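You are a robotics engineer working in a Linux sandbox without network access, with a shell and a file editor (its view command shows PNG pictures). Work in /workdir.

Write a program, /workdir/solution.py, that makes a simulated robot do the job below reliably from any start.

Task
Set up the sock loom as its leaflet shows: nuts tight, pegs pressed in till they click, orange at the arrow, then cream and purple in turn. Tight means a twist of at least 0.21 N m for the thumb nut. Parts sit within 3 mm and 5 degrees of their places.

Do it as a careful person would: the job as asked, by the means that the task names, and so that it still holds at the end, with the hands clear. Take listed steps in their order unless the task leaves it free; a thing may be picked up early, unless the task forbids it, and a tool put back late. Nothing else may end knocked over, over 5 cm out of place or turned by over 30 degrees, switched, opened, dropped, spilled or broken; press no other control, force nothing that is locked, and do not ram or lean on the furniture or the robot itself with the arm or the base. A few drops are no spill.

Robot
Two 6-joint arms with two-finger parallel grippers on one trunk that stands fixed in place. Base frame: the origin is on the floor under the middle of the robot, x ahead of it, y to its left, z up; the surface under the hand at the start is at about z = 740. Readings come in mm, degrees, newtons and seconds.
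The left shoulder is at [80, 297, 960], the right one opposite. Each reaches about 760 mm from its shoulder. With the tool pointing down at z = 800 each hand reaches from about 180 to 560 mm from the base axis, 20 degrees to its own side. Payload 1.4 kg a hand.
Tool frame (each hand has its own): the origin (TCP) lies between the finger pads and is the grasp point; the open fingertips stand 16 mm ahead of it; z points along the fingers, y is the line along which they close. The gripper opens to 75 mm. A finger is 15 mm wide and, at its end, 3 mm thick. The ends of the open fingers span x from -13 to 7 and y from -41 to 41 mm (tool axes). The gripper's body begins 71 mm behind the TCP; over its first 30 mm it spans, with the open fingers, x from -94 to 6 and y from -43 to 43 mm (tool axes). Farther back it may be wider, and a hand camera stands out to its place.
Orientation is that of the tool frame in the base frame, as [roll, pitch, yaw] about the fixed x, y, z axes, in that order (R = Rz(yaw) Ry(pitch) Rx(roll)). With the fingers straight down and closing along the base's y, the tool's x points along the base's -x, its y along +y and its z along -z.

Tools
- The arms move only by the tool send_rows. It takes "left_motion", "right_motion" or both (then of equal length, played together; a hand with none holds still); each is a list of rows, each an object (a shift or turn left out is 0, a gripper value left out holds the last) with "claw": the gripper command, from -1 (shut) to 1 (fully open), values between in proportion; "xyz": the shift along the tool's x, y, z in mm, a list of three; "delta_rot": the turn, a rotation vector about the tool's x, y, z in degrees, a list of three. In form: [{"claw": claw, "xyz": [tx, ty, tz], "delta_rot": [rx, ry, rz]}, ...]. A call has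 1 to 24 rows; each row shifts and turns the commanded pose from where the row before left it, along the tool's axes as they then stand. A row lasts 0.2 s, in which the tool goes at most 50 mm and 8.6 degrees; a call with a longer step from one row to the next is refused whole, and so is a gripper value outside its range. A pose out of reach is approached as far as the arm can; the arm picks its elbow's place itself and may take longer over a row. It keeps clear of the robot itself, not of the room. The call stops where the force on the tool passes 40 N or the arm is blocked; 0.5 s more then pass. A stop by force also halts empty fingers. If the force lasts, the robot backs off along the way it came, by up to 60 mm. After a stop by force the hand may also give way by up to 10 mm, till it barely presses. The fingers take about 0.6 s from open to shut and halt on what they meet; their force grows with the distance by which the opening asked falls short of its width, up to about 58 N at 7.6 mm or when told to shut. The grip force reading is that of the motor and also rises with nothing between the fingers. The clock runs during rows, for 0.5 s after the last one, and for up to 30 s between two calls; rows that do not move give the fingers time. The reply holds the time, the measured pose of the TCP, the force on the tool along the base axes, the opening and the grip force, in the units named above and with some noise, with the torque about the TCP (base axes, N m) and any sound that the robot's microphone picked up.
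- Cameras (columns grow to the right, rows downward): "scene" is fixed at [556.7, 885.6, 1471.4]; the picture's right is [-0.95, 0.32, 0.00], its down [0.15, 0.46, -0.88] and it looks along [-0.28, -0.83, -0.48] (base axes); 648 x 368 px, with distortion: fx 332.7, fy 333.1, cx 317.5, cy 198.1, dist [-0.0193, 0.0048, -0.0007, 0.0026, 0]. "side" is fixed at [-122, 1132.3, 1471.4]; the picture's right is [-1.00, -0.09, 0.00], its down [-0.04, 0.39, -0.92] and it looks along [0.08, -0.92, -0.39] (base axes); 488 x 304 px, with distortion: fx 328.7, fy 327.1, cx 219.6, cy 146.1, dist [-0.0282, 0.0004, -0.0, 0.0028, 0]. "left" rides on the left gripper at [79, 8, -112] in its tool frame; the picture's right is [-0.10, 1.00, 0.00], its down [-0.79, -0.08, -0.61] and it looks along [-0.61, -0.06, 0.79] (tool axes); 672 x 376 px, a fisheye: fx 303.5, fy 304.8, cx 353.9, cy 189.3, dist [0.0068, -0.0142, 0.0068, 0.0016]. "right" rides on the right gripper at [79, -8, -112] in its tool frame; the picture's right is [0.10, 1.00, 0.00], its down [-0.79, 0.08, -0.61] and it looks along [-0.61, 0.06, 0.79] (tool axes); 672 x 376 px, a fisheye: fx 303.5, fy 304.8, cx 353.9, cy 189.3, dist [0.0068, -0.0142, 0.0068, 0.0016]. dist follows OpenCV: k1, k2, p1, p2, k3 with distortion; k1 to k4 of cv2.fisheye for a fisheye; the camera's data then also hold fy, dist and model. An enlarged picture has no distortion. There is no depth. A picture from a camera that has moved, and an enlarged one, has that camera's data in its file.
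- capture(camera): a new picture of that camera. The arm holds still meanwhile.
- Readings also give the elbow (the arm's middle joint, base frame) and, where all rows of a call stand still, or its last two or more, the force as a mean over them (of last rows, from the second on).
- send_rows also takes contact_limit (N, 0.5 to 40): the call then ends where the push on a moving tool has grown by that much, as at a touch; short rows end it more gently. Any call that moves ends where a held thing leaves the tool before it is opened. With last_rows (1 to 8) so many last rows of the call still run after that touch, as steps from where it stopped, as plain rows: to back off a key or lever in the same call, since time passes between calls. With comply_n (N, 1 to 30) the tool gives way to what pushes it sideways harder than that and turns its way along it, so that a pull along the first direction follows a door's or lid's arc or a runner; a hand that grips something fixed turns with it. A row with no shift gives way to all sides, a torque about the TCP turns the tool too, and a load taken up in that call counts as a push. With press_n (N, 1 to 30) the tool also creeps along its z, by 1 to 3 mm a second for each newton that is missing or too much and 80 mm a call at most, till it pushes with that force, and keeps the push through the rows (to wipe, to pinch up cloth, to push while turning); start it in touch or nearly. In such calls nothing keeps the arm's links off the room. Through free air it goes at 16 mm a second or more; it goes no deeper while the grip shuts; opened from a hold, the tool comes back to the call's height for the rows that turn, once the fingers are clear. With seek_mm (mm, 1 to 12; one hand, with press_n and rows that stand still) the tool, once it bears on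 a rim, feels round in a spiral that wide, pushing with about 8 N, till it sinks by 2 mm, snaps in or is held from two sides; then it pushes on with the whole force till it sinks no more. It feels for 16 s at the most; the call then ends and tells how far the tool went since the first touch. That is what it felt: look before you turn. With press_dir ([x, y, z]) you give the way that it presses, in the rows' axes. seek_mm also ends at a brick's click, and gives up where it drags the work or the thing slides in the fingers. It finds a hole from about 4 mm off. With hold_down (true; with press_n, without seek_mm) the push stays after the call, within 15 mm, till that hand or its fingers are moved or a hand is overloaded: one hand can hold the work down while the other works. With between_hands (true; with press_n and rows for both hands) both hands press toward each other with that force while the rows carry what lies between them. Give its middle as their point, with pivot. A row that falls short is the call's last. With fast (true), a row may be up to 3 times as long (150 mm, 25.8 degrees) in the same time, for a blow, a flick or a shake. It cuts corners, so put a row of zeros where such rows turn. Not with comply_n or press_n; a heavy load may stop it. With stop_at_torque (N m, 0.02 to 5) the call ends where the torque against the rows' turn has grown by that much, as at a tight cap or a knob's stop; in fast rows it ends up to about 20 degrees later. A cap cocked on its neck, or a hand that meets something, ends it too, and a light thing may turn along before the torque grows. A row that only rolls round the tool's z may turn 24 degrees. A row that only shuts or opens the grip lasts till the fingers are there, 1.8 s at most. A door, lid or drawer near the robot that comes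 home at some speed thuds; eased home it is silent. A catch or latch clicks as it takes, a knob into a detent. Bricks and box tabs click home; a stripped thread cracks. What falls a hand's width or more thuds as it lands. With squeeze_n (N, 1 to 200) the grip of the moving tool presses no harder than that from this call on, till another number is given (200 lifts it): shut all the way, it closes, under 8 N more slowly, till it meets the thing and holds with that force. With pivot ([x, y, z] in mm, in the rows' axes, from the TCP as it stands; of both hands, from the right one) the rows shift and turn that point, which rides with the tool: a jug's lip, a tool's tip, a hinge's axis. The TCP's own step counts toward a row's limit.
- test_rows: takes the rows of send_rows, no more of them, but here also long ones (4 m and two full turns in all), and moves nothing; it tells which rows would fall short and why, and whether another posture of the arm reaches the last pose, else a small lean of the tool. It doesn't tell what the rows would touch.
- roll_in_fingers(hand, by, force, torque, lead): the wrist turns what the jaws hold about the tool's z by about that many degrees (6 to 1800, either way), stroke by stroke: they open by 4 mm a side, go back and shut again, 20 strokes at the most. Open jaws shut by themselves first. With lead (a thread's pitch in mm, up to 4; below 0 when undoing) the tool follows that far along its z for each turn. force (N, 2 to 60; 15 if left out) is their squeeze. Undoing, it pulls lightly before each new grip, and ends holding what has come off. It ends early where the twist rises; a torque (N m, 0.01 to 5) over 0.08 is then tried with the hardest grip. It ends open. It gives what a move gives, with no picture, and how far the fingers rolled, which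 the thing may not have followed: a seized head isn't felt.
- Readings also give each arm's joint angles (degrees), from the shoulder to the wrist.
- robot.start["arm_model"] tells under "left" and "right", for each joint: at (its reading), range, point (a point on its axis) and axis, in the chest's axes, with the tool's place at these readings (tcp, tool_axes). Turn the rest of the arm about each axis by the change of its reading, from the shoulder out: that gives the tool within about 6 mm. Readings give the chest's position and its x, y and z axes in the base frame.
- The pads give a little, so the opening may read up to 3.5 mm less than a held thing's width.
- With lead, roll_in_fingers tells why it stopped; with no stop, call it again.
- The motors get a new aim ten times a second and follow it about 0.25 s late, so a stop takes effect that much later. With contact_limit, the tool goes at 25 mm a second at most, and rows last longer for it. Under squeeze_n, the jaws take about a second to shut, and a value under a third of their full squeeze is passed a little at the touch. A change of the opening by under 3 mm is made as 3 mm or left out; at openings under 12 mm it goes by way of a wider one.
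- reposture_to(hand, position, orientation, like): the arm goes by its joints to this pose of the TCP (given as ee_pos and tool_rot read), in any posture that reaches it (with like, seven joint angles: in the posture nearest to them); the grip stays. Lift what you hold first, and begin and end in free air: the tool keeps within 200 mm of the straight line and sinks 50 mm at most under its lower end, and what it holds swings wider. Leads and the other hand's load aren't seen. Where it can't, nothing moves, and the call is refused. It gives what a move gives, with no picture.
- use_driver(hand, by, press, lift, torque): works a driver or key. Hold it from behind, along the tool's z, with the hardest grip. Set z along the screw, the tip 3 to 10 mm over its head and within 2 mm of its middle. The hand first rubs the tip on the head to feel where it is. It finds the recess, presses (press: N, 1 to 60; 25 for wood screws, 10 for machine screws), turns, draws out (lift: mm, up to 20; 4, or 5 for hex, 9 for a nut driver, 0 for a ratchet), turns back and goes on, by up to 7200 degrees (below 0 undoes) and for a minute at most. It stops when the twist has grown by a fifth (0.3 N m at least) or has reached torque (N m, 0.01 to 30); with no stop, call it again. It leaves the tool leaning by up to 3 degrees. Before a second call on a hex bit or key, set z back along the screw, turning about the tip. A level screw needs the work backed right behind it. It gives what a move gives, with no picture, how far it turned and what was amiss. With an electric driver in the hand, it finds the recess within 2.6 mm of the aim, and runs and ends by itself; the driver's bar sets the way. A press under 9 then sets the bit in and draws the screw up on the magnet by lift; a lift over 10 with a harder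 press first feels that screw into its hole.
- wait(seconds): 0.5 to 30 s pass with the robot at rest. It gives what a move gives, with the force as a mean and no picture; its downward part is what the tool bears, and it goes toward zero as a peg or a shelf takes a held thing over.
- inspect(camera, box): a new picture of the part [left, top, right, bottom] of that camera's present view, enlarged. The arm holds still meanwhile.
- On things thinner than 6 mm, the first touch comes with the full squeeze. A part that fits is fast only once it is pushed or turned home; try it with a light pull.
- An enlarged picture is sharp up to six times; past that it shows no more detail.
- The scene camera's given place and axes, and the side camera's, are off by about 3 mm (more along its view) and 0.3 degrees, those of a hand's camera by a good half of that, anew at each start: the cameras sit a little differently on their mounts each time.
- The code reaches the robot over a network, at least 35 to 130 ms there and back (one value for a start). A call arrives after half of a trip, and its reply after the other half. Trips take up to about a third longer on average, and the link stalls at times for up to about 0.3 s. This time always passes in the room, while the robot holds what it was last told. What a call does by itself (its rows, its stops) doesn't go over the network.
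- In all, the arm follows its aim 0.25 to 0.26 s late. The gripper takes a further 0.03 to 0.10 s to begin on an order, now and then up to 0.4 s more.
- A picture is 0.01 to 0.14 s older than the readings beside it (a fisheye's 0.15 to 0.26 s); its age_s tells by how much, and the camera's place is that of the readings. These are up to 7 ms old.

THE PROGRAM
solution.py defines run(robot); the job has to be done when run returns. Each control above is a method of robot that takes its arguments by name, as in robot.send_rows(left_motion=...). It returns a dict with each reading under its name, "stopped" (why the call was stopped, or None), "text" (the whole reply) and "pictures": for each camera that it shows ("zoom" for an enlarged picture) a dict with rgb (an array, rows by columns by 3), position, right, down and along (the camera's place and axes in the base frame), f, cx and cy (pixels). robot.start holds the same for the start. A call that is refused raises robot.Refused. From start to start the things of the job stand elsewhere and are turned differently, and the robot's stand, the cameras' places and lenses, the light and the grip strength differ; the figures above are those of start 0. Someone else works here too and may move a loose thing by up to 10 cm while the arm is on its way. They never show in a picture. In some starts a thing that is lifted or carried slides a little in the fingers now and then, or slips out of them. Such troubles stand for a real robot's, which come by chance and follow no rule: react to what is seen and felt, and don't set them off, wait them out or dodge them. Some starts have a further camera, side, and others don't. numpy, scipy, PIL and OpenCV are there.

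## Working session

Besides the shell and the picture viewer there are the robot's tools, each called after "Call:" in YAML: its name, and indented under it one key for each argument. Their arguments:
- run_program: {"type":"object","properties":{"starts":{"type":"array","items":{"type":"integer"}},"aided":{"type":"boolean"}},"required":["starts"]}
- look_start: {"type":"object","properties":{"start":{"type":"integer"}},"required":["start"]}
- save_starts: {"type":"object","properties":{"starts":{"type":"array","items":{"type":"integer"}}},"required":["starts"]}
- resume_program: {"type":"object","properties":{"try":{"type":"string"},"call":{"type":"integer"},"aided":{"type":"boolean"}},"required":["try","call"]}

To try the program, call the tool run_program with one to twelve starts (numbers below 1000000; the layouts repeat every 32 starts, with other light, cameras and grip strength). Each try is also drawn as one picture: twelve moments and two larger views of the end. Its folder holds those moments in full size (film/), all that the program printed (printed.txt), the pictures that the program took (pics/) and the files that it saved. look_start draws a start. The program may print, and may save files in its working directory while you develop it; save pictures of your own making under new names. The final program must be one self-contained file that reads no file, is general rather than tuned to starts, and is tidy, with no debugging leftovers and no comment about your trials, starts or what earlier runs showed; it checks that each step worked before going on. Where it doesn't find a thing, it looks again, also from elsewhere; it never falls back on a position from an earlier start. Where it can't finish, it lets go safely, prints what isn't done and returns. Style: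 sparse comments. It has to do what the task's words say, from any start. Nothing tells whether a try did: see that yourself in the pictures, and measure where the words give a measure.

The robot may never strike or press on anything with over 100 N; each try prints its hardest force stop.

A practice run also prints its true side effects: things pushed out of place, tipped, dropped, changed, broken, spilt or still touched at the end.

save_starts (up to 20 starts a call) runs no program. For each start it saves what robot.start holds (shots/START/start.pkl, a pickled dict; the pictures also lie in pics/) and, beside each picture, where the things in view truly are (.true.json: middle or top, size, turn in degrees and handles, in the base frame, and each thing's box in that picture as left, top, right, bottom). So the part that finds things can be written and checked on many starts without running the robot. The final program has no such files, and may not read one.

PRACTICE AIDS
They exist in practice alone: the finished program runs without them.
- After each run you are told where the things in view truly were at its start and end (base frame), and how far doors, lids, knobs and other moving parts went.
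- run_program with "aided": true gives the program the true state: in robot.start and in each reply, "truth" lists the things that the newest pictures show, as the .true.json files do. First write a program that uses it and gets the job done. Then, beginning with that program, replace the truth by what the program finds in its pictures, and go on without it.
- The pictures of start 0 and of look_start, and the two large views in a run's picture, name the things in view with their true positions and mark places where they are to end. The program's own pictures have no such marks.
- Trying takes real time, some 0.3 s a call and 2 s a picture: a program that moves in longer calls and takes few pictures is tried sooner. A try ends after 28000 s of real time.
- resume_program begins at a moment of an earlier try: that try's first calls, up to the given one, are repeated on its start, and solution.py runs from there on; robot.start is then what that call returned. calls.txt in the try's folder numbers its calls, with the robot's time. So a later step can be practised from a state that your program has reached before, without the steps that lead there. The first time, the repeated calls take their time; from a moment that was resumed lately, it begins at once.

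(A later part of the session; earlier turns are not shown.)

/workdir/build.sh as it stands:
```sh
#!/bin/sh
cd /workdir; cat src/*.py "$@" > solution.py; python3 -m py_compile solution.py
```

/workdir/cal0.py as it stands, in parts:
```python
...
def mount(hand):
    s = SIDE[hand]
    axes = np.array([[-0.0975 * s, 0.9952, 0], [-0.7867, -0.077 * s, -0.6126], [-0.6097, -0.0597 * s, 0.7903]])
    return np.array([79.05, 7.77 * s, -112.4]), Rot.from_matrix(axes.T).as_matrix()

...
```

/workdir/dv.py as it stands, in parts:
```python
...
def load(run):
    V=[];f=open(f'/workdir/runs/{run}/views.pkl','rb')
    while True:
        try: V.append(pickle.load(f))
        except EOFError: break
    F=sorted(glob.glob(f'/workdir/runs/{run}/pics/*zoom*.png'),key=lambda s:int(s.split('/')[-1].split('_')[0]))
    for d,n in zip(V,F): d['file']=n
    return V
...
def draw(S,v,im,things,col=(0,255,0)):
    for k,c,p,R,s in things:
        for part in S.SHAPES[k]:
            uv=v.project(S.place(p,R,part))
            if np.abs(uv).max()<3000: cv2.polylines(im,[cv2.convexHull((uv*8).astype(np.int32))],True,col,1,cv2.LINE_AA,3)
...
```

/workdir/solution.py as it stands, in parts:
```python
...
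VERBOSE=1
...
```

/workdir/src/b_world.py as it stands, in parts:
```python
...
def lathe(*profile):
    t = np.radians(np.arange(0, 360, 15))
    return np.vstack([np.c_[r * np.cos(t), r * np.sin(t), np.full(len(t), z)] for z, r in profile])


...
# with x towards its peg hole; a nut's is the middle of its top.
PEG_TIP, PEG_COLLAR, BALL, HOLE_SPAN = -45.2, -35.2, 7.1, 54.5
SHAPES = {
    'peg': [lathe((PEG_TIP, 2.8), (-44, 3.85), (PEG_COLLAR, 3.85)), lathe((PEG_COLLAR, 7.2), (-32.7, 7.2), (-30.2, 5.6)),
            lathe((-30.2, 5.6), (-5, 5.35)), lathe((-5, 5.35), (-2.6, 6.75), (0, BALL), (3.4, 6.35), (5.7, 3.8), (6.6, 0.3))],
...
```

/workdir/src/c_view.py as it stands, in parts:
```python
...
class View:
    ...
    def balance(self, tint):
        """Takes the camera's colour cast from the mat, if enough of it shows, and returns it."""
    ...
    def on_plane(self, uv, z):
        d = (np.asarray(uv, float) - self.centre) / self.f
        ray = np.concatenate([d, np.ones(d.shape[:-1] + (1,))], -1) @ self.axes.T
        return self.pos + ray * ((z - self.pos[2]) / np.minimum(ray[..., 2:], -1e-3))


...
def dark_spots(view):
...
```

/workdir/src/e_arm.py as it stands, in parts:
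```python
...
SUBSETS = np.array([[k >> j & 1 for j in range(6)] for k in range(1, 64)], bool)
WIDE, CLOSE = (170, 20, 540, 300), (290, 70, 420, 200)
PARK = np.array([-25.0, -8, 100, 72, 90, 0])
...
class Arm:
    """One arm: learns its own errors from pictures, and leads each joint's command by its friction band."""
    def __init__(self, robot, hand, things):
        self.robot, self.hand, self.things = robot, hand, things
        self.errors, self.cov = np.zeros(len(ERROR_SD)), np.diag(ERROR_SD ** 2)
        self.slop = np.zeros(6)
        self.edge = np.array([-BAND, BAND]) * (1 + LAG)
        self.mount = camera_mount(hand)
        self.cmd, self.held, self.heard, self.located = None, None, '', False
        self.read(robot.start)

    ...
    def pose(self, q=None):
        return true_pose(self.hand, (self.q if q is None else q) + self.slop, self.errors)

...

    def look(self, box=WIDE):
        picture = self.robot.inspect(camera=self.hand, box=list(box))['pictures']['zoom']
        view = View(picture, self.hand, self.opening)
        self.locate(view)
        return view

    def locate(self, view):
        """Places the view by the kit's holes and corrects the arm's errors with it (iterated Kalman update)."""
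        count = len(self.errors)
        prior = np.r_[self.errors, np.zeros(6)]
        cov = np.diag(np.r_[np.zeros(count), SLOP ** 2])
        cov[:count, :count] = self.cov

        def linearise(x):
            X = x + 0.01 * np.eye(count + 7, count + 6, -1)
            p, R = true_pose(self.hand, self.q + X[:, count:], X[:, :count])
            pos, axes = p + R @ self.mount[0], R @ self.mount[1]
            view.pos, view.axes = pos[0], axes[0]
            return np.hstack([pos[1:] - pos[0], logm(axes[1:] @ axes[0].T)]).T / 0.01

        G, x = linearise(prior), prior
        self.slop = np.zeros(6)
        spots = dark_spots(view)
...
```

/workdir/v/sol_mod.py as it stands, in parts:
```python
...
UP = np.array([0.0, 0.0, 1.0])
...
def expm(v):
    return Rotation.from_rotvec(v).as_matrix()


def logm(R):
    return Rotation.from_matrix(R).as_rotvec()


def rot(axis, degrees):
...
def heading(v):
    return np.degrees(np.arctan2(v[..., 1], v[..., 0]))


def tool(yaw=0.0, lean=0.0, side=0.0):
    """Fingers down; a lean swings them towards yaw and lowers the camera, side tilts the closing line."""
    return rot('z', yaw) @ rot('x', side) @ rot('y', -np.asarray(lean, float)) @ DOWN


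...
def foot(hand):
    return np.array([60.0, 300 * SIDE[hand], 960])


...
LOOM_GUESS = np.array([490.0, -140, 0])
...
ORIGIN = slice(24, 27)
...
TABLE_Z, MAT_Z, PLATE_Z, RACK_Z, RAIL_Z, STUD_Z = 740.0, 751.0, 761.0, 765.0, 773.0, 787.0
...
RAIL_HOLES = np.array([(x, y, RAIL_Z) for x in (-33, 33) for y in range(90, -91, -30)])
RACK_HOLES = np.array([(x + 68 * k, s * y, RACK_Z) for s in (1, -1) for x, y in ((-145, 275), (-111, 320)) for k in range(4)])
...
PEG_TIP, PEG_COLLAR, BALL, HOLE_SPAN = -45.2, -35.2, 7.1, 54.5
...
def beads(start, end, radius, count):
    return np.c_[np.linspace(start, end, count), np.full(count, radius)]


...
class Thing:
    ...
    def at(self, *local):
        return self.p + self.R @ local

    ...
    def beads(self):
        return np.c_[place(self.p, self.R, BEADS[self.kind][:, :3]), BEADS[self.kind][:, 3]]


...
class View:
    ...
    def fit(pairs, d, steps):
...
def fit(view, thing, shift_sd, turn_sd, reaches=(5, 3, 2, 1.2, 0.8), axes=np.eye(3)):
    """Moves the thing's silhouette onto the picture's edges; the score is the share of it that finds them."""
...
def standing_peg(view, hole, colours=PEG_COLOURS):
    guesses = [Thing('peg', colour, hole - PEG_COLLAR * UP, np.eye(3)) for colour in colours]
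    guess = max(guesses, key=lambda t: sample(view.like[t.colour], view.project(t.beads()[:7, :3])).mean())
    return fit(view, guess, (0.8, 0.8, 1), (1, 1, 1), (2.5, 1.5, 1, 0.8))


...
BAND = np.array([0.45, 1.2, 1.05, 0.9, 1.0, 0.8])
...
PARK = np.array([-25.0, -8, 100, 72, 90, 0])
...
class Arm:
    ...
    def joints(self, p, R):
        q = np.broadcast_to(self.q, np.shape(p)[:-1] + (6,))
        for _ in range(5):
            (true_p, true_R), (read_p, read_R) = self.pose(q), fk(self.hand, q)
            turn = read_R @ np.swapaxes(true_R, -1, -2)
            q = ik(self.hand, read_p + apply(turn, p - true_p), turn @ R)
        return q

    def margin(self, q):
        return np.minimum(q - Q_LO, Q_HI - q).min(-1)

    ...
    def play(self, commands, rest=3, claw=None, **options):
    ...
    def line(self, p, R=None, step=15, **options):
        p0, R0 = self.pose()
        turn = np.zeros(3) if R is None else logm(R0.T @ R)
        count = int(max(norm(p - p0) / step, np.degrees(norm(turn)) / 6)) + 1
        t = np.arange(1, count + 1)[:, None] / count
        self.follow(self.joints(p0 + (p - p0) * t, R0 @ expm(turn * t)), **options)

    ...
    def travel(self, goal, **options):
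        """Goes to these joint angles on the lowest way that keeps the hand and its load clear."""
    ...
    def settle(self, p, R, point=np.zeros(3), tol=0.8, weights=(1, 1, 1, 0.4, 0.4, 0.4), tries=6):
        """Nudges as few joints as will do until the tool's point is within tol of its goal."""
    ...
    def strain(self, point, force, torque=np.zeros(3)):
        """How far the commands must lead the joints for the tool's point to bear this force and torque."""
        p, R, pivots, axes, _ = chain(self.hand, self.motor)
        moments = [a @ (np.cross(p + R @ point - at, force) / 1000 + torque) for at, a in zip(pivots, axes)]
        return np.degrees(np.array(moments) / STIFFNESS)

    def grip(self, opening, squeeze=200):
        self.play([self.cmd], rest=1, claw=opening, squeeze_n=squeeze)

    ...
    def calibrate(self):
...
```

```bash
cd /workdir && cat dv.py ds.py p2.py p3.py p4.py mont.py ortho.py truth.py; ls old v
```

```text
import sys,pickle,glob,cv2,numpy as np
from mont import mont
import importlib.util
def module():
    src=''.join(open(f).read() for f in sorted(glob.glob('/workdir/src/*.py')))
    open('/workdir/v/sol_mod.py','w').write(src); sys.path.insert(0,'/workdir/v'); import sol_mod; return sol_mod
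def load(run):
    V=[];f=open(f'/workdir/runs/{run}/views.pkl','rb')
    while True:
        try: V.append(pickle.load(f))
        except EOFError: break
    F=sorted(glob.glob(f'/workdir/runs/{run}/pics/*zoom*.png'),key=lambda s:int(s.split('/')[-1].split('_')[0]))
    for d,n in zip(V,F): d['file']=n
    return V
def view(S,d):
    d=dict(d);d['rgb']=cv2.imread(d['file'])[...,::-1]
    v=S.View(d,d['hand'],d['opening']);v.pos,v.axes=d['pos'],d['axes'];v.raw=d['rgb'][...,::-1].copy();return v
def draw(S,v,im,things,col=(0,255,0)):
    for k,c,p,R,s in things:
        for part in S.SHAPES[k]:
            uv=v.project(S.place(p,R,part))
            if np.abs(uv).max()<3000: cv2.polylines(im,[cv2.convexHull((uv*8).astype(np.int32))],True,col,1,cv2.LINE_AA,3)
if __name__=='__main__':
    S=module();V=load(sys.argv[1]);ims=[]
    for i in sys.argv[4:]:
        d=V[int(i.rstrip('t'))];v=view(S,d);im=v.raw
        if i.endswith('t'): draw(S,v,im,d['things']+d.get('extra',[]))
        if d.get('mask'): im[v.free<.5]//=2
        im=im[::-1,::-1].copy();cv2.putText(im,'%s %s'%(i,d['tag']),(10,30),0,1,(0,0,255),2);ims.append(im)
    mont(ims,'/workdir/v/a.png',int(sys.argv[2]),float(sys.argv[3]))
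from dv import *
np.set_printoptions(precision=2,suppress=True,linewidth=190)
S=module()
ORG={0:(440,-90),1:(440,-90),2:(490,-90),3:(540,-190),4:(540,-140),5:(540,-40),6:(390,-90),7:(490,-140),8:(540,-90),9:(590,-40),10:(490,-90),11:(390,-140),12:(440,-240),13:(540,-90),14:(540,-90),15:(440,-40)}
RUNS=['013_start0']+['014_start%d'%s for s in (33,3,37,6,71,40,9,106,43,12,77,46)]
def views(run):
    o=np.array(ORG[int(run.split('start')[1])%32]+(0,),float)
    for d in load(run):
        if run.endswith('start40') and d['n']>12: break
        d['T']=[dict(t,c=np.array(t['centre'])-o) for t in d['truth'] or []]
        yield d,view(S,d)
from ds import *
import time,multiprocessing as mp
cv2.setNumThreads(1)
def job(run):
    out=[];tint={}
    for d,v in views(run):
        if d['tag']=='cal' and d['n'] not in (0,): continue
        tint[d['hand']]=v.balance(tint.get(d['hand'],np.zeros(2)))
        t0=time.time();T=S.loose_things(v,0.3)
        vis=[bool(v.sees(t['c']+np.array([[0,0,0],[28,0,0],[-28,0,0],[0,28,0],[0,-28,0.]])).all() and S.unit(v.pos-t['c'])[2]>.75) for t in d['T']]
        out.append(dict(run=run,n=d['n'],tag=d['tag'],holes=d['holes'],T=d['T'],vis=vis,dt=time.time()-t0,found=[(t.kind,t.colour,t.p,t.R,t.score,t.seen,t.middle()) for t in T]))
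    return out
if __name__=='__main__':
    with mp.Pool(2) as P: R=sum(P.map(job,RUNS[:int(sys.argv[1])]),[])
    pickle.dump(R,open('v/det.pkl','wb')); print(len(R),np.mean([r['dt'] for r in R]))
from ds import *
R=pickle.load(open('v/det.pkl','rb'))
tp={};fp={};miss=[];bad=[]
for run in RUNS:
    Q=[r for r in R if r['run']==run]
    strong=[(r['n'],f) for r in Q for f in r['found'] if f[4]>.6]
    for r in Q:
        for t,vis in zip(r['T'],r['vis']):
            k=t['name'].split()[1]
            if k=='peg': k=('cream' if t['c'][1]<0 else 'purple')+('S' if t['c'][2]>770 else 'T' if t['c'][2]<756 else '')
            m=[f for f in r['found'] if f[0] in t['name'] and np.linalg.norm(f[6]-t['c'])<7]
            if vis:
                tp.setdefault(k,[]).append((m[0][4] if m else 0,*(m[0][6]-t['c'] if m else [np.nan]*3)))
                if not m or m[0][4]<.55: miss.append((run,r['n'],k,t['c'],round(m[0][4],2) if m else 0))
        for f in r['found']:
            known=any(f[0] in t['name'] and np.linalg.norm(f[6]-t['c'])<7 for t in r['T'])
            twins=[g for n,g in strong if n!=r['n'] and g[0]==f[0] and np.linalg.norm(g[6]-f[6])<5]
            ax=2 if f[0]=='peg' else 0
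            flip=f[0]!='nut' and len(twins)>1 and np.mean([g[3][:,ax]@f[3][:,ax] for g in twins])<-.3
            if flip or not known and (not twins or f[0]!='peg'):
                fp.setdefault(f[1],[]).append(f[4])
                if f[4]>.5: bad.append((run,r['n'],f[1]+(' flip' if flip else ''),f[6],round(f[4],2)))
for k,v in tp.items():
    v=np.array(v);print(k.ljust(8),len(v),'score pct',np.percentile(v[:,0],[2,5,10,25,50,90]),'err',np.nanmean(v[:,1:],0),np.nanstd(v[:,1:],0))
for k,v in fp.items(): print('false',k,len(v),np.sort(v)[::-1][:10])
pickle.dump((miss,bad),open('v/mb.pkl','wb'));print(len(miss),len(bad))
from ds import *
R=pickle.load(open('v/det.pkl','rb'));L=pickle.load(open('v/mb.pkl','rb'))[int(sys.argv[1])];ims=[]
if len(sys.argv)>2: L=[l for l in L if sys.argv[2] in l[2]]
for run,n,k,c,s in L[::max(1,-(-len(L)//40))]:
    d=load(run)[n];v=view(S,d);im=cv2.resize(v.raw,None,fx=2,fy=2,interpolation=cv2.INTER_CUBIC);v.f*=2;v.centre=v.centre*2+.5
    r=[r for r in R if r['run']==run and r['n']==n][0];draw(S,v,im,[f[:5] for f in r['found']])
    u=v.project(c);h=int((65 if 'br' in k else 42)*v.scale(c));im=cv2.resize(cv2.getRectSubPix(im,(2*h,2*h),tuple(u)),(200,200),interpolation=cv2.INTER_AREA)
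    cv2.putText(im,'%s %d %s %.2f'%(run[9:],n,k,s),(2,12),0,.45,(0,0,255));ims.append(im)
mont(ims,'v/a.png',8,1)
import sys,cv2,numpy as np
def mont(files,out,cols=2,scale=1.0):
    ims=[cv2.imread(f) if isinstance(f,str) else f for f in files]
    ims=[cv2.resize(i,None,fx=scale,fy=scale,interpolation=cv2.INTER_CUBIC if scale>1 else cv2.INTER_AREA) for i in ims]
    h=max(i.shape[0] for i in ims); w=max(i.shape[1] for i in ims)
    rows=(len(ims)+cols-1)//cols
    M=np.zeros((rows*h,cols*w,3),np.uint8)
    for k,i in enumerate(ims):
        r,c=divmod(k,cols); M[r*h:r*h+i.shape[0],c*w:c*w+i.shape[1]]=i
    cv2.imwrite(out,M)
if __name__=='__main__':
    mont(sys.argv[4:],sys.argv[1],int(sys.argv[2]),float(sys.argv[3]))
exec(open('kin.py').read()+open('cal0.py').read())
def load(run): return pickle.load(open(f'runs/{run}/views.pkl','rb'))
def plane(d,o,e1,e2,r1,r2,s=4,grid=10):
    v=View(d,d['pos'],d['axes'])
    A,B=np.meshgrid(np.arange(r1[0],r1[1],1/s),np.arange(r2[1],r2[0],-1/s))
    P=np.array(o,float)+A[...,None]*np.array(e1,float)+B[...,None]*np.array(e2,float)
    im=sample(v.rgb,v.project(P))[...,::-1].copy(); ov=im.copy()
    for a in range(int(np.ceil(r1[0]/grid))*grid,r1[1],grid):
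        x=int((a-r1[0])*s); cv2.line(ov,(x,0),(x,im.shape[0]),(0,255,0),1)
    for b in range(int(np.ceil(r2[0]/grid))*grid,r2[1],grid):
        y=int((r2[1]-b)*s); cv2.line(ov,(0,y),(im.shape[1],y),(0,255,0),1)
    im=cv2.addWeighted(im,.75,ov,.25,0)
    for a in range(int(np.ceil(r1[0]/grid/2))*grid*2,r1[1],grid*2): cv2.putText(im,str(a),(int((a-r1[0])*s)+1,12),0,.4,(0,255,255))
    for b in range(int(np.ceil(r2[0]/grid/2))*grid*2,r2[1],grid*2): cv2.putText(im,str(b),(1,int((r2[1]-b)*s)-2),0,.4,(0,255,255))
    return im
import json,glob,pickle,numpy as np
def things(s):
    out={}
    for f in glob.glob(f'shots/{s}/pics/*.true.json'):
        for t in json.load(open(f))['things']:
            out[(t['name'],tuple(t['centre']))]=t
    return sorted(out.values(),key=lambda t:(t['name'],t['centre'][1]))
if __name__=='__main__':
  for s in range(16):
    T=things(s); d=pickle.load(open(f'shots/{s}/start.pkl','rb'))
    print(s,list(d['pictures']),d['left_ee_pos'],d['right_ee_pos'],d['chest position'])
    print('  B',[(*map(int,t['centre']),int(t['yaw']),t['tilt']) for t in T if 'bridge' in t['name']],'N',[(*map(int,t['centre']),t['tilt']) for t in T if 'nut' in t['name']])
    print('  P',' '.join('%d,%d,%d/%d/%d'%(*t['centre'],t['yaw'],t['tilt']) for t in T if 'peg' in t['name']))
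old:
assoc.pkl
c1.py
c2.py
c3.py
c4.py
c5.py
c6.py
c7.py
c8.py
caldata.pkl
e1.py
e2.py
e3.py
g1.py
g2.py
g3.py
g4.py
k0.py
x1.py
x2.py
x3.py
x4.py
x5.py
x6.py

v:
a.png
b.png
det.pkl
mb.pkl
sol_mod.py
```

View /workdir/v/a.png

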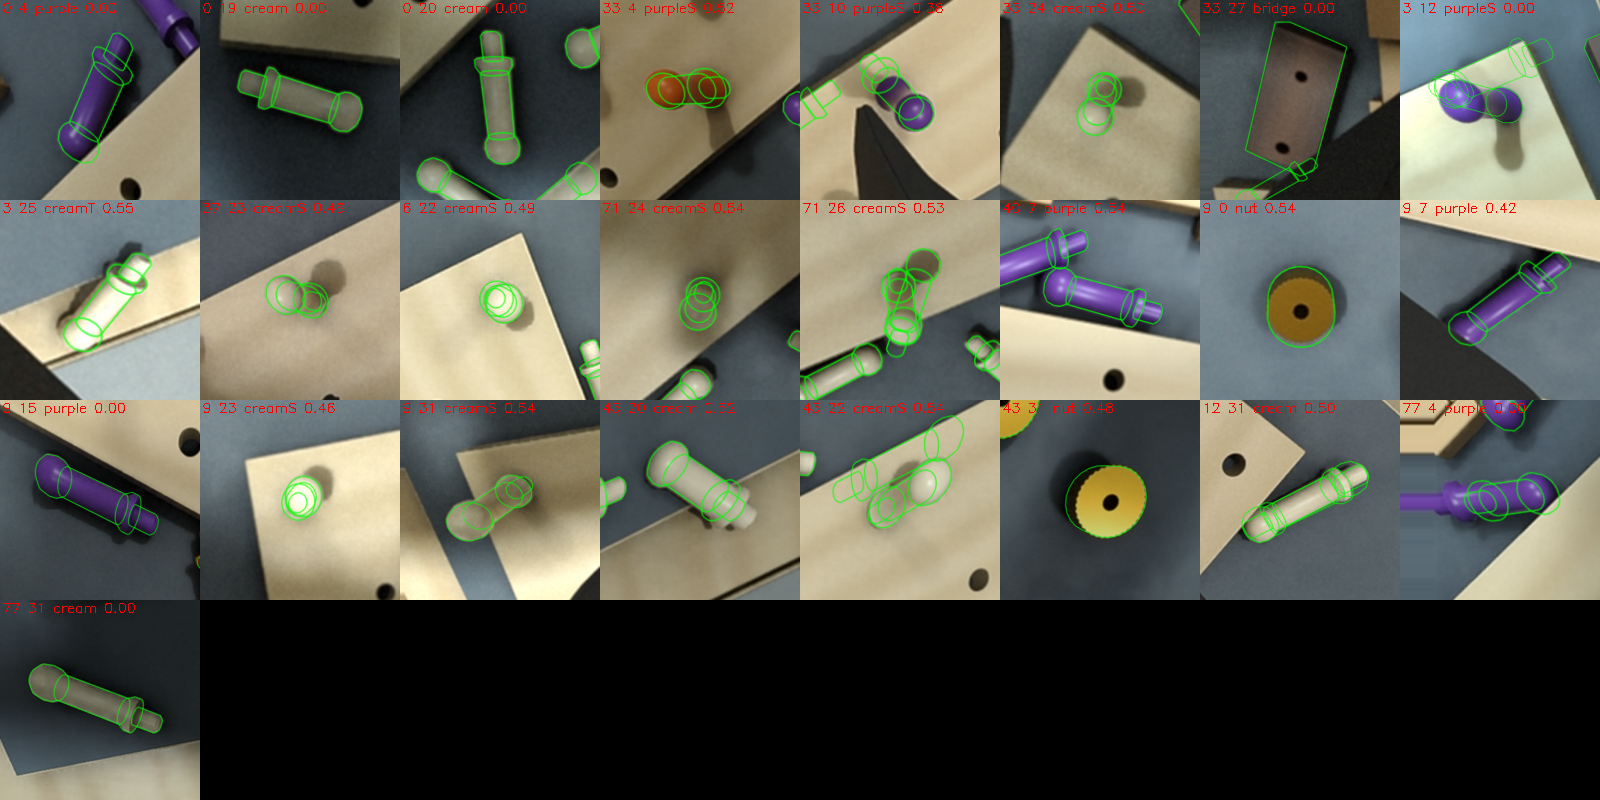

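View /workdir/start0/pics/000_scene.png

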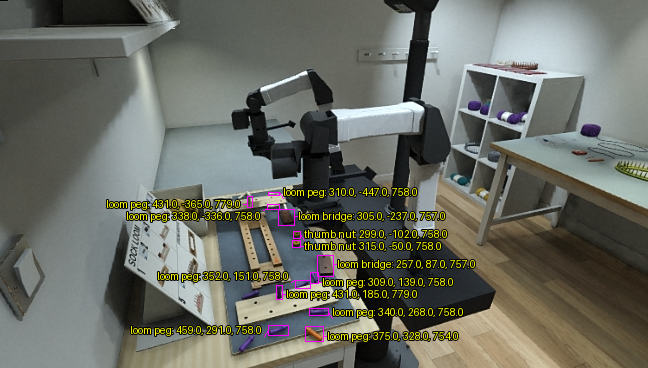

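```bash
cd /workdir && python3 p4.py 1 && python3 - <<'E'
import pickle,numpy as np
from scipy.spatial.transform import Rotation as Ro
np.set_printoptions(precision=3,suppress=True)
for s in range(0,16,3):
    d=pickle.load(open(f'shots/{s}/start.pkl','rb'))
    p=d['pictures']['right'];R=Ro.from_euler('xyz',d['right_tool_rot'],degrees=True).as_matrix()
    print(s,R.T@(np.array(p['position'])-d['right_ee_pos']),R.T@p['along'],p['f'],p['cx'],p['cy'],[k for k in p if k!='rgb'] if s==0 else '')
R=pickle.load(open('v/det.pkl','rb'));miss,bad=pickle.load(open('v/mb.pkl','rb'))
for run,n,k,c,s in miss:
    if s==0:
        r=[r for r in R if r['run']==run and r['n']==n][0]
        f=min(r['found'],key=lambda f:np.linalg.norm(f[6]-c))
        print(run,n,k,r['tag'],'holes',r['holes'],np.round(f[6]-c,1),round(f[4],2))
E
```

```text
0 [  78.643   -7.506 -111.871] [-0.611  0.061  0.789] 303.5 353.9 189.3 ['position', 'right', 'down', 'along', 'f', 'cx', 'cy', 'fy', 'dist', 'model', 'age_s']
3 [  79.598   -7.935 -111.908] [-0.609  0.059  0.791] 303.5 353.9 189.3 
6 [  78.301   -7.263 -112.019] [-0.61  0.06  0.79] 303.5 353.9 189.3 
9 [  79.349   -8.285 -111.992] [-0.608  0.06   0.791] 303.5 353.9 189.3 
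12 [  77.723   -7.507 -111.652] [-0.607  0.06   0.792] 303.5 353.9 189.3 
15 [  78.585   -6.608 -111.502] [-0.609  0.06   0.791] 303.5 353.9 189.3 
013_start0 4 purple survey holes 5 [-1.7  4.1  9.2] 0.72
013_start0 11 purple close holes 0 [-0.6  1.7  7.2] 0.85
013_start0 19 cream survey holes 3 [-0.2 -0.6  7.2] 0.77
013_start0 20 cream survey holes 6 [ 0.1 -0.7  7.5] 0.85
013_start0 29 cream close holes 0 [-2.   1.8  9.5] 0.75
014_start33 4 purpleS survey holes 0 [  3.1 -10.9 -12.6] 0.55
014_start33 25 creamS survey holes 5 [-2.7 -2.4 -9.1] 0.56
014_start33 27 bridge survey holes 10 [-7.8 -3.5 -8.3] 0.75
014_start3 0 purple cal holes 15 [ 5.4  4.2 -4.3] 0.8
014_start3 12 purpleS close holes 0 [ -0.7 -11.6  -5.6] 0.31
014_start3 24 creamT survey holes 5 [-4.1 -6.2 -2. ] 0.57
014_start71 26 bridge survey holes 9 [ -8.8  -0.4 -10.3] 0.86
014_start9 4 purple survey holes 0 [-6.6  3.7 -3.9] 0.91
014_start9 15 purple close holes 4 [-0.7  0.5  8. ] 0.84
014_start9 29 bridge close holes 0 [-6.3 -3.6  3.9] 0.8
014_start106 21 cream survey holes 5 [ 3.2 -2.  10.2] 0.75
014_start43 22 creamT survey holes 5 [ 8.2 -7.4  2.3] 0.39
014_start12 30 creamS close holes 5 [-66.6  30.  -19.9] 0.93
014_start77 4 purple survey holes 6 [-6.5  5.1  6. ] 0.49
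014_start77 10 nut survey holes 6 [33.2 65.9  0. ] 0.93
014_start77 31 cream close holes 3 [1.7 0.4 7.5] 0.88
```

View /workdir/v/a.png

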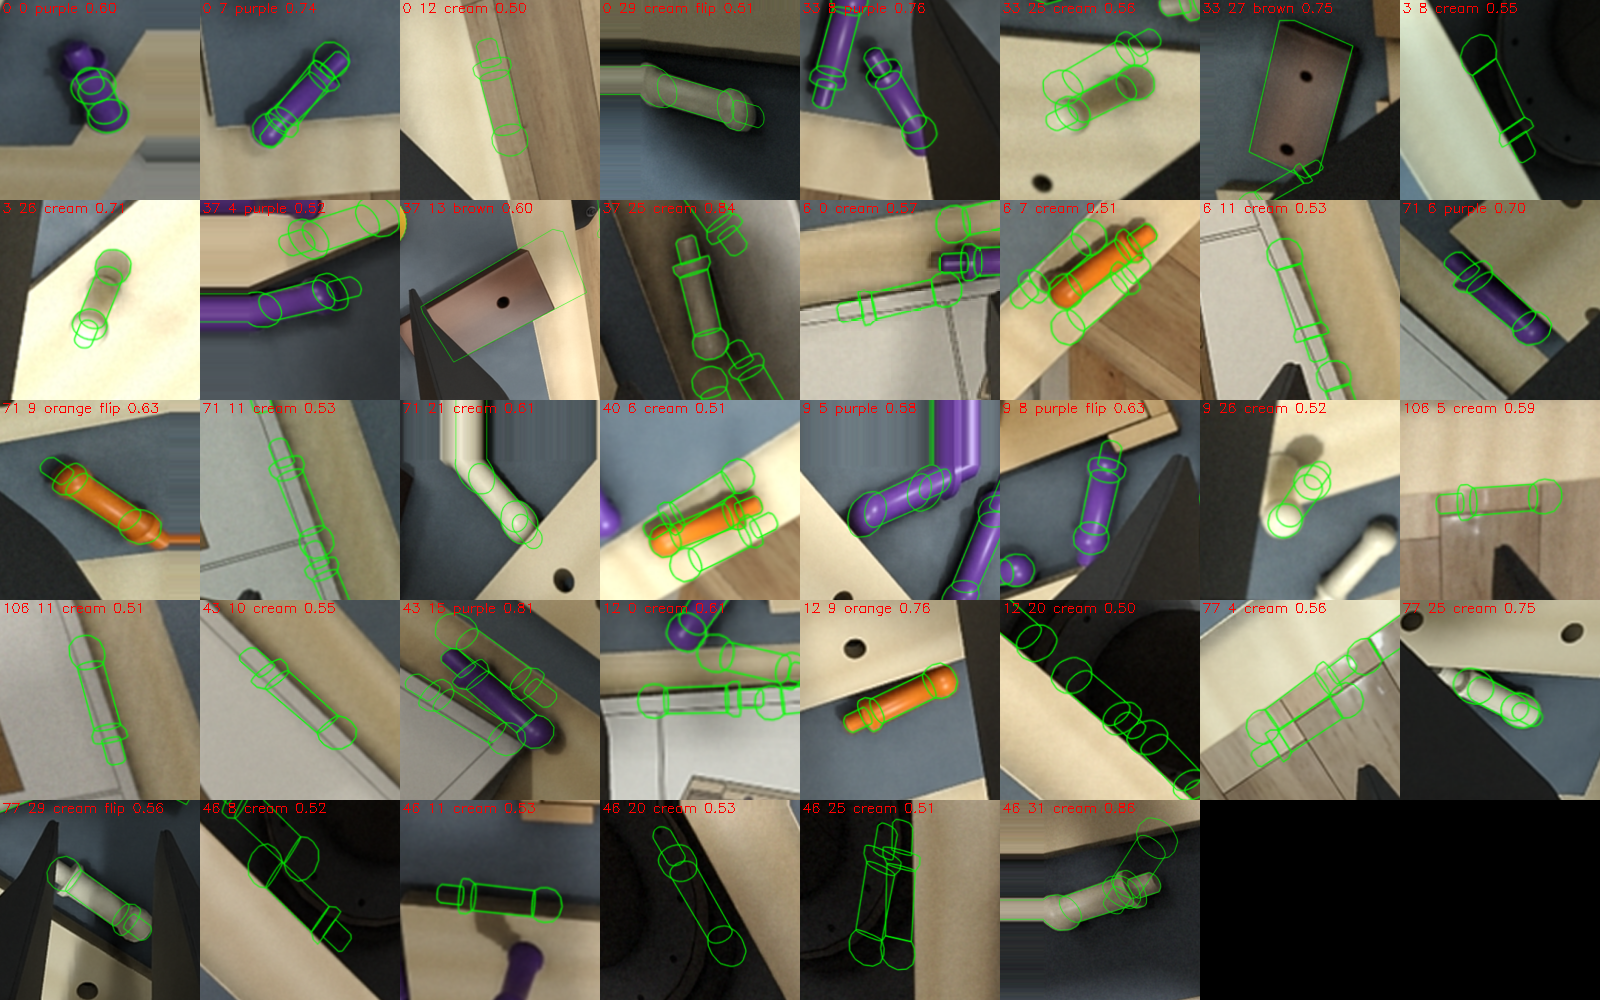

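```bash
cd /workdir && python3 - <<'E'
import re
s=open('src/b_world.py').read()
s=s.replace("PEG_TIP, PEG_COLLAR, BALL, HOLE_SPAN = -45.2, -35.2, 7.1, 54.5","PEG_TIP, PEG_COLLAR, BALL, HOLE_SPAN = -45.2, -33.2, 7.1, 54.5")
s=s.replace("(PEG_COLLAR, 3.85)), lathe((PEG_COLLAR, 7.2)","(-35.2, 3.85)), lathe((-35.2, 7.2)")
open('src/b_world.py','w').write(s)
s=open('src/e_arm.py').read()
s=s.replace("""        self.locate(view)
        return view
""","""        self.locate(view)
        self.tint = view.balance(self.tint)
        return view

    def zoom(self, points, pad=12):
        \"\"\"An enlarged view of these points of the scene, placed as the last look placed the arm.\"\"\"
        p, R = self.pose()
        lens = self.robot.start['pictures'][self.hand]
        X = ((points - p) @ R - self.mount[0]) @ self.mount[1]
        off = norm(X[:, :2], axis=1, keepdims=True) + 1e-9
        uv = X[:, :2] / off * np.arctan2(off, X[:, 2:]) * lens['f'] + [lens['cx'], lens['cy']]
        half = np.maximum(np.ptp(uv, axis=0) / 2 + pad * lens['f'] / X[:, 2].min(), (50, 40))
        middle = (uv.min(0) + uv.max(0)) / 2
        box = np.clip(np.r_[middle - half, middle + half], 0, lens['rgb'].shape[1::-1] * 2)
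        view = self.picture(box.astype(int))
        view.pos, view.axes = p + R @ self.mount[0], R @ self.mount[1]
        view.balance(self.tint)
        return view
""")
s=s.replace("""    def look(self, box=WIDE):
        picture = self.robot.inspect(camera=self.hand, box=list(box))['pictures']['zoom']
        view = View(picture, self.hand, self.opening)
""","""    def picture(self, box):
        reply = self.robot.inspect(camera=self.hand, box=[int(v) for v in box])
        return View(reply['pictures']['zoom'], self.hand, self.opening)

    def look(self):
        view = self.picture(WIDE)
""")
s=s.replace("self.cmd, self.held, self.heard, self.located = None, None, '', False","self.cmd, self.held, self.heard, self.tint = None, None, '', np.zeros(2)")
s=s.replace("WIDE, CLOSE = (170, 20, 540, 300), (290, 70, 420, 200)","WIDE = (170, 20, 540, 300)")
open('src/e_arm.py','w').write(s)
E
cat > dbg.py <<'E'
# ---- debugging layer
import pickle, time
np.set_printoptions(precision=1, suppress=True, linewidth=170)
NVIEW=[0]; TAG=['']; LAST={}; VERBOSE=1
def _picture(self, box):
    r=self.robot.inspect(camera=self.hand, box=[int(v) for v in box]); pic=r['pictures']['zoom']
    view=View(pic,self.hand,self.opening); LAST['pic']=(pic,r.get('truth')); view.n=NVIEW[0]; NVIEW[0]+=1
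    return view
Arm.picture=_picture
def _logged(f):
    def g(self,*a,**k):
        p,R=self.pose(); view=f(self,*a,**k); p1,R1=self.pose(); pic,truth=LAST['pic']
        d=dict(n=view.n,tag=TAG[0],hand=self.hand,f=pic['f'],cx=pic['cx'],cy=pic['cy'],pos=view.pos,axes=view.axes,tool=(p1,R1),before=(p,R),opening=self.opening,holes=getattr(view,'holes',-1),tint=self.tint,
               q=self.q,motor=self.motor,cmd=self.cmd,errors=self.errors,truth=truth,t=LAST.get('t'),things=[(t.kind,t.colour,t.p,t.R,t.score) for t in self.things],
               held=None if self.held is None else (self.held.kind,self.held.colour,self.held.p,self.held.R,self.held.score))
        with open('views.pkl','ab') as fh: pickle.dump(d,fh)
        if VERBOSE>1 and d['holes']>=0: print('  view',view.n,TAG[0],self.hand,'holes',view.holes,'edges',getattr(view,'edges',0),'jump',p1-p,'%.2f'%np.degrees(norm(logm(R1@R.T))))
        return view
    return g
Arm.look=_logged(Arm.look); Arm.zoom=_logged(Arm.zoom)
def note(view,things):
    with open('extra.pkl','ab') as fh: pickle.dump((view.n,[(t.kind,t.colour,t.p,t.R,t.score) for t in things]),fh)
_read=Arm.read
def read(self,reply):
    LAST['t']=reply['time_s']; self.reply=reply
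    return _read(self,reply)
Arm.read=read
def info(a,tag,*more):
    r=a.reply;h=a.hand;p,R=a.pose()
    extra=[l for l in r['text'].split('\n') if not l.startswith(('left','right','chest','time'))]
    print(tag,'t%.1f'%r['time_s'],p,'F',np.array(r[h+'_ft_force']),'e',a.cmd-a.motor,'w',a.opening,r[h+'_grasp_force'],extra,*more)
E
python3 - <<'E'
s=open('/workdir/dv.py').read()
s=s.replace("    for d,n in zip(V,F): d['file']=n\n","""    for d,n in zip(V,F): d['file']=n
    try:
        f=open(f'/workdir/runs/{run}/extra.pkl','rb')
        while True:
            n,T=pickle.load(f); V[n].setdefault('extra',[]).extend(T)
    except (EOFError,FileNotFoundError): pass
""")
s=s.replace("d=V[int(i.rstrip('t'))]","d=V[int(i.rstrip('te'))]").replace("        if d.get('mask')","        if i.endswith('e'): draw(S,v,im,d.get('extra',[]))\n        if d.get('mask')")
open('/workdir/dv.py','w').write(s)
E
python3 truth.py | grep -A2 -E '^(0|5|6|8|9) '
```

```text
0 ['scene', 'right', 'left', 'side'] [303.7, 251.0, 1029.3] [307.3, -376.6, 961.3] [0.0, -0.0, 960.0]
  B [(305, -237, 757, -90, 0), (257, 87, 757, 77, 0)] N [(299, -102, 758, 0), (315, -50, 758, 0)]
  P 421,-482,758/11/90 460,-458,758/142/90 310,-447,758/-99/90 431,-365,779/-90/0 338,-336,758/-95/90 290,-312,758/176/90 309,139,758/-177/90 352,151,758/109/90 431,185,779/-90/0 340,268,758/76/90 459,291,758/96/90 375,328,754/88/109
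--
5 ['scene', 'right', 'left', 'side'] [343.9, 357.1, 968.0] [302.7, -386.1, 964.1] [-0.0, -0.1, 960.0]
  B [(405, -188, 757, -90, 0), (380, 75, 757, -168, 0)] N [(415, -80, 758, 0), (415, 0, 758, 0)]
  P 430,-462,747/-90/90 589,-459,753/-55/67 496,-440,758/-104/90 463,-315,779/-90/0 531,-315,779/-90/0 428,-278,758/-107/90 576,195,758/62/90 432,196,758/-121/90 509,200,758/-84/90 565,280,779/-90/0 416,317,758/-115/90 447,321,758/-124/90
6 ['scene', 'right', 'left', 'side'] [301.7, 353.7, 1028.3] [309.4, -371.3, 962.9] [-0.0, 0.0, 959.8]
  B [(501, -222, 757, -108, 0), (255, 62, 757, -90, 0)] N [(252, -146, 758, 0), (265, -50, 758, 0)]
  P 382,-547,747/-65/90 241,-535,747/89/90 430,-483,758/-112/90 245,-365,779/-90/0 381,-365,779/-90/0 306,-335,758/-90/90 313,185,779/-90/0 381,185,779/-90/0 210,213,758/-166/90 466,296,758/-105/90 287,303,758/-9/90 361,340,747/79/90
--
8 ['scene', 'right', 'left', 'side'] [334.2, 297.3, 1005.7] [296.9, -398.8, 964.8] [0.1, 0.2, 960.0]
  B [(382, -234, 757, 37, 0), (367, 70, 757, 166, 0)] N [(406, -109, 758, 0), (398, -24, 758, 0)]
  P 376,-490,758/110/90 472,-454,758/-139/90 616,-452,758/-132/90 463,-365,779/-90/0 531,-365,779/-90/0 430,-325,758/128/90 445,150,758/-84/90 543,154,758/-94/90 463,185,779/-90/0 353,242,758/152/90 547,288,758/167/90 523,337,747/80/90
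9 ['scene', 'right', 'left', 'side'] [282.6, 277.3, 967.3] [303.5, -386.3, 988.0] [-0.0, 0.0, 960.2]
  B [(684, -95, 757, -93, 0), (386, 120, 756, -104, 19)] N [(432, -39, 758, 0), (460, 50, 758, 0)]
  P 563,-424,758/126/90 487,-392,758/-99/90 547,-360,779/-90/0 445,-315,779/-90/0 513,-315,779/-90/0 560,-275,758/-141/90 482,182,758/27/90 520,189,758/151/90 578,193,758/142/90 642,312,758/-87/90 581,323,758/-145/90 459,327,758/151/90
```

```bash
cd /workdir && cat > xl.py <<'E'
ORG={0:(440,-90),1:(440,-90),2:(490,-90),3:(540,-190),4:(540,-140),5:(540,-40),6:(390,-90),7:(490,-140),8:(540,-90),9:(590,-40),10:(490,-90),11:(390,-140),12:(440,-240),13:(540,-90),14:(540,-90),15:(440,-40)}
def setup(robot,hands=('right',)):
    things=[Thing('peg','cream',h-PEG_COLLAR*UP,np.eye(3)) for h in RACK_HOLES]
    arms=[Arm(robot,h,things) for h in hands]
    for a in arms:
        a.calibrate()
        if a is not arms[-1]: a.travel(PARK)
    o=np.round((LOOM_GUESS-arms[0].errors[ORIGIN]-[40,10,0])/50)*50+[40,10,0]
    T=[dict(t,c=np.array(t['centre'])-o) for t in robot.start['truth']]
    things.clear()
    for t in T:
        if 'peg' in t['name'] and t['c'][2]>770: things.append(Thing('peg','cream' if t['c'][1]<0 else 'purple',t['c']+19*UP,np.eye(3)))
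    print('origin',o)
    return arms,things,T,o
def stiff_axes(R): return R
def measure(arm,extra=None,turn=(4,12,4),starts=(0,)):
    p,R=arm.pose(); h=arm.held
    guess=Thing(h.kind,h.colour,p+R@h.p,R@h.R)
    pts=guess.beads()[:,:3]
    view=arm.zoom(pts if extra is None else np.vstack([pts,extra]),14)
    fits=[fit(view,Thing(h.kind,h.colour,guess.p,R@rot('y',s)@h.R),(1.5,1.0,1.5),turn,(4,2.5,1.5,.8,.5,.4),R) for s in starts]
    f=max(fits,key=lambda t:t.score); note(view,[f])
    arm.held=Thing(h.kind,h.colour,R.T@(f.p-p),R.T@f.R,f.score)
    d=-arm.held.R[:,2]
    print('   held ball',arm.held.p,'b %.1f side %.1f'%(np.degrees(np.arctan2(d[0],d[2])),np.degrees(np.arcsin(d[1]))),'tip',arm.held.at(0,0,PEG_TIP),'score %.2f seen %.2f'%(f.score,f.seen),'view',view.n)
    return view
def upright(arm,R):
    d=R@arm.held.R[:,2]
    axis=np.cross(d,UP)
    return expm(axis*np.arcsin(norm(axis))/max(norm(axis),1e-9))@R
E
cat > x8.py <<'E'
def push(arm,point,force):
    s=arm.strain(point,force)
    lead=s+np.clip(s/0.5,-1,1)*BAND
    arm.play([arm.motor+lead],rest=2)
def run(robot):
    rng=np.random.default_rng(0)
    (a,),things,T,o=setup(robot)
    L={440:12,540:35,490:24,590:45,390:10}[int(o[0])]
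    peg=min([t for t in things if t.p[1]<0],key=lambda t:-t.p[1]+abs(t.p[0]+30)); peg.p=RACK_HOLES[norm(RACK_HOLES-peg.p,axis=1).argmin()]-PEG_COLLAR*UP
    pad=np.array([-1.,0,9]); R=tool(0,L); p=peg.p-R@pad
    a.grip(36); a.travel(a.joints(p+50*UP,R)); a.look(); a.line(p+25*UP,R); v=a.look(); 
    z=a.zoom(peg.beads()[:,:3],14); f=standing_peg(z,peg.p+PEG_COLLAR*UP); note(z,[f]); print('standing',f.p-peg.p,f.score,'view',z.n)
    a.settle(p+12*UP,R); a.line(p,R); print('miss',a.settle(p,R,pad))
    a.grip(0); info(a,'grip'); P,Q=a.pose(); things.remove(peg)
    a.held=Thing('peg','cream',Q.T@(peg.p-P),Q.T); print('expected ball',a.held.p)
    a.line(P+35*UP,Q,step=6); a.look(); measure(a)
    for k in (3,10,6,13,1,8,4):
        hole=RAIL_HOLES[k]; yaw=heading(hole+o-foot('right'))
        R=upright(a,tool(yaw*0.7,L)); tip=a.held.at(0,0,PEG_TIP); q=a.joints(hole+12*UP-R@tip,R)
        if a.margin(q)<2: print('unreachable',k,q); continue
        a.travel(q); v=a.look(); z=measure(a,hole[None]); tip=a.held.at(0,0,PEG_TIP); R=upright(a,R)
        sp=dark_spots(z); H=z.on_plane(sp[:,:2],RAIL_Z) if len(sp) else hole[None]+99; H=H[norm(H-hole,axis=1).argmin()]
        print('hole',k,'holes',v.holes,'seen at',H-hole)
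        goal=H if norm(H-hole)<3 else hole
        for attempt in range(5):
            m0=a.settle(goal+2.5*UP-R@tip,R,tip,tol=0.5,weights=(1,1,.5,.3,.3,.1))
            P,Q=a.pose(); a.line(goal-4*UP-Q@tip,Q,step=2)
            P,Q=a.pose(); at=P+Q@tip-goal
            print('  peck',attempt,'hover miss',m0,'landed',at,'F',np.array(a.reply['right_ft_force']))
            if at[2]<-2: break
            a.line(goal+3*UP-Q@tip,Q,step=3)
        else: 
            a.line(goal+15*UP-R@tip,R); continue
        for F in (4,8,12,16,20,24,28):
            a.heard=''
            try: push(a,tip,-F*UP)
            except Trouble as e: print('stopped',e); break
            P,Q=a.pose(); print('   F',F,P+Q@tip-goal,np.degrees(logm(Q@R.T)),'read',np.array(a.reply['right_ft_force']),a.heard)
            if a.heard: break
        for F in (8,0): push(a,tip,-F*UP)
        P,Q=a.pose(); print('   relaxed',P+Q@tip-goal,np.degrees(logm(Q@R.T)))
        a.look(); measure(a); tip=a.held.at(0,0,PEG_TIP); P,Q=a.pose(); print('   seen tip',P+Q@tip-goal)
        for F in (4,8,12,16,20,24,28):
            a.heard=''
            try: push(a,tip,F*UP)
            except Trouble as e: print('stopped',e); break
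            P,Q=a.pose()
            if (P+Q@tip-goal)[2]>3: break
        print('   out at F',F,P+Q@tip-goal,a.heard,a.opening)
        if a.opening<8: return
        push(a,tip,0*UP); P,Q=a.pose(); a.line(P+20*UP,Q)
E
./build.sh dbg.py xl.py x8.py
```

```text
(no output)
```

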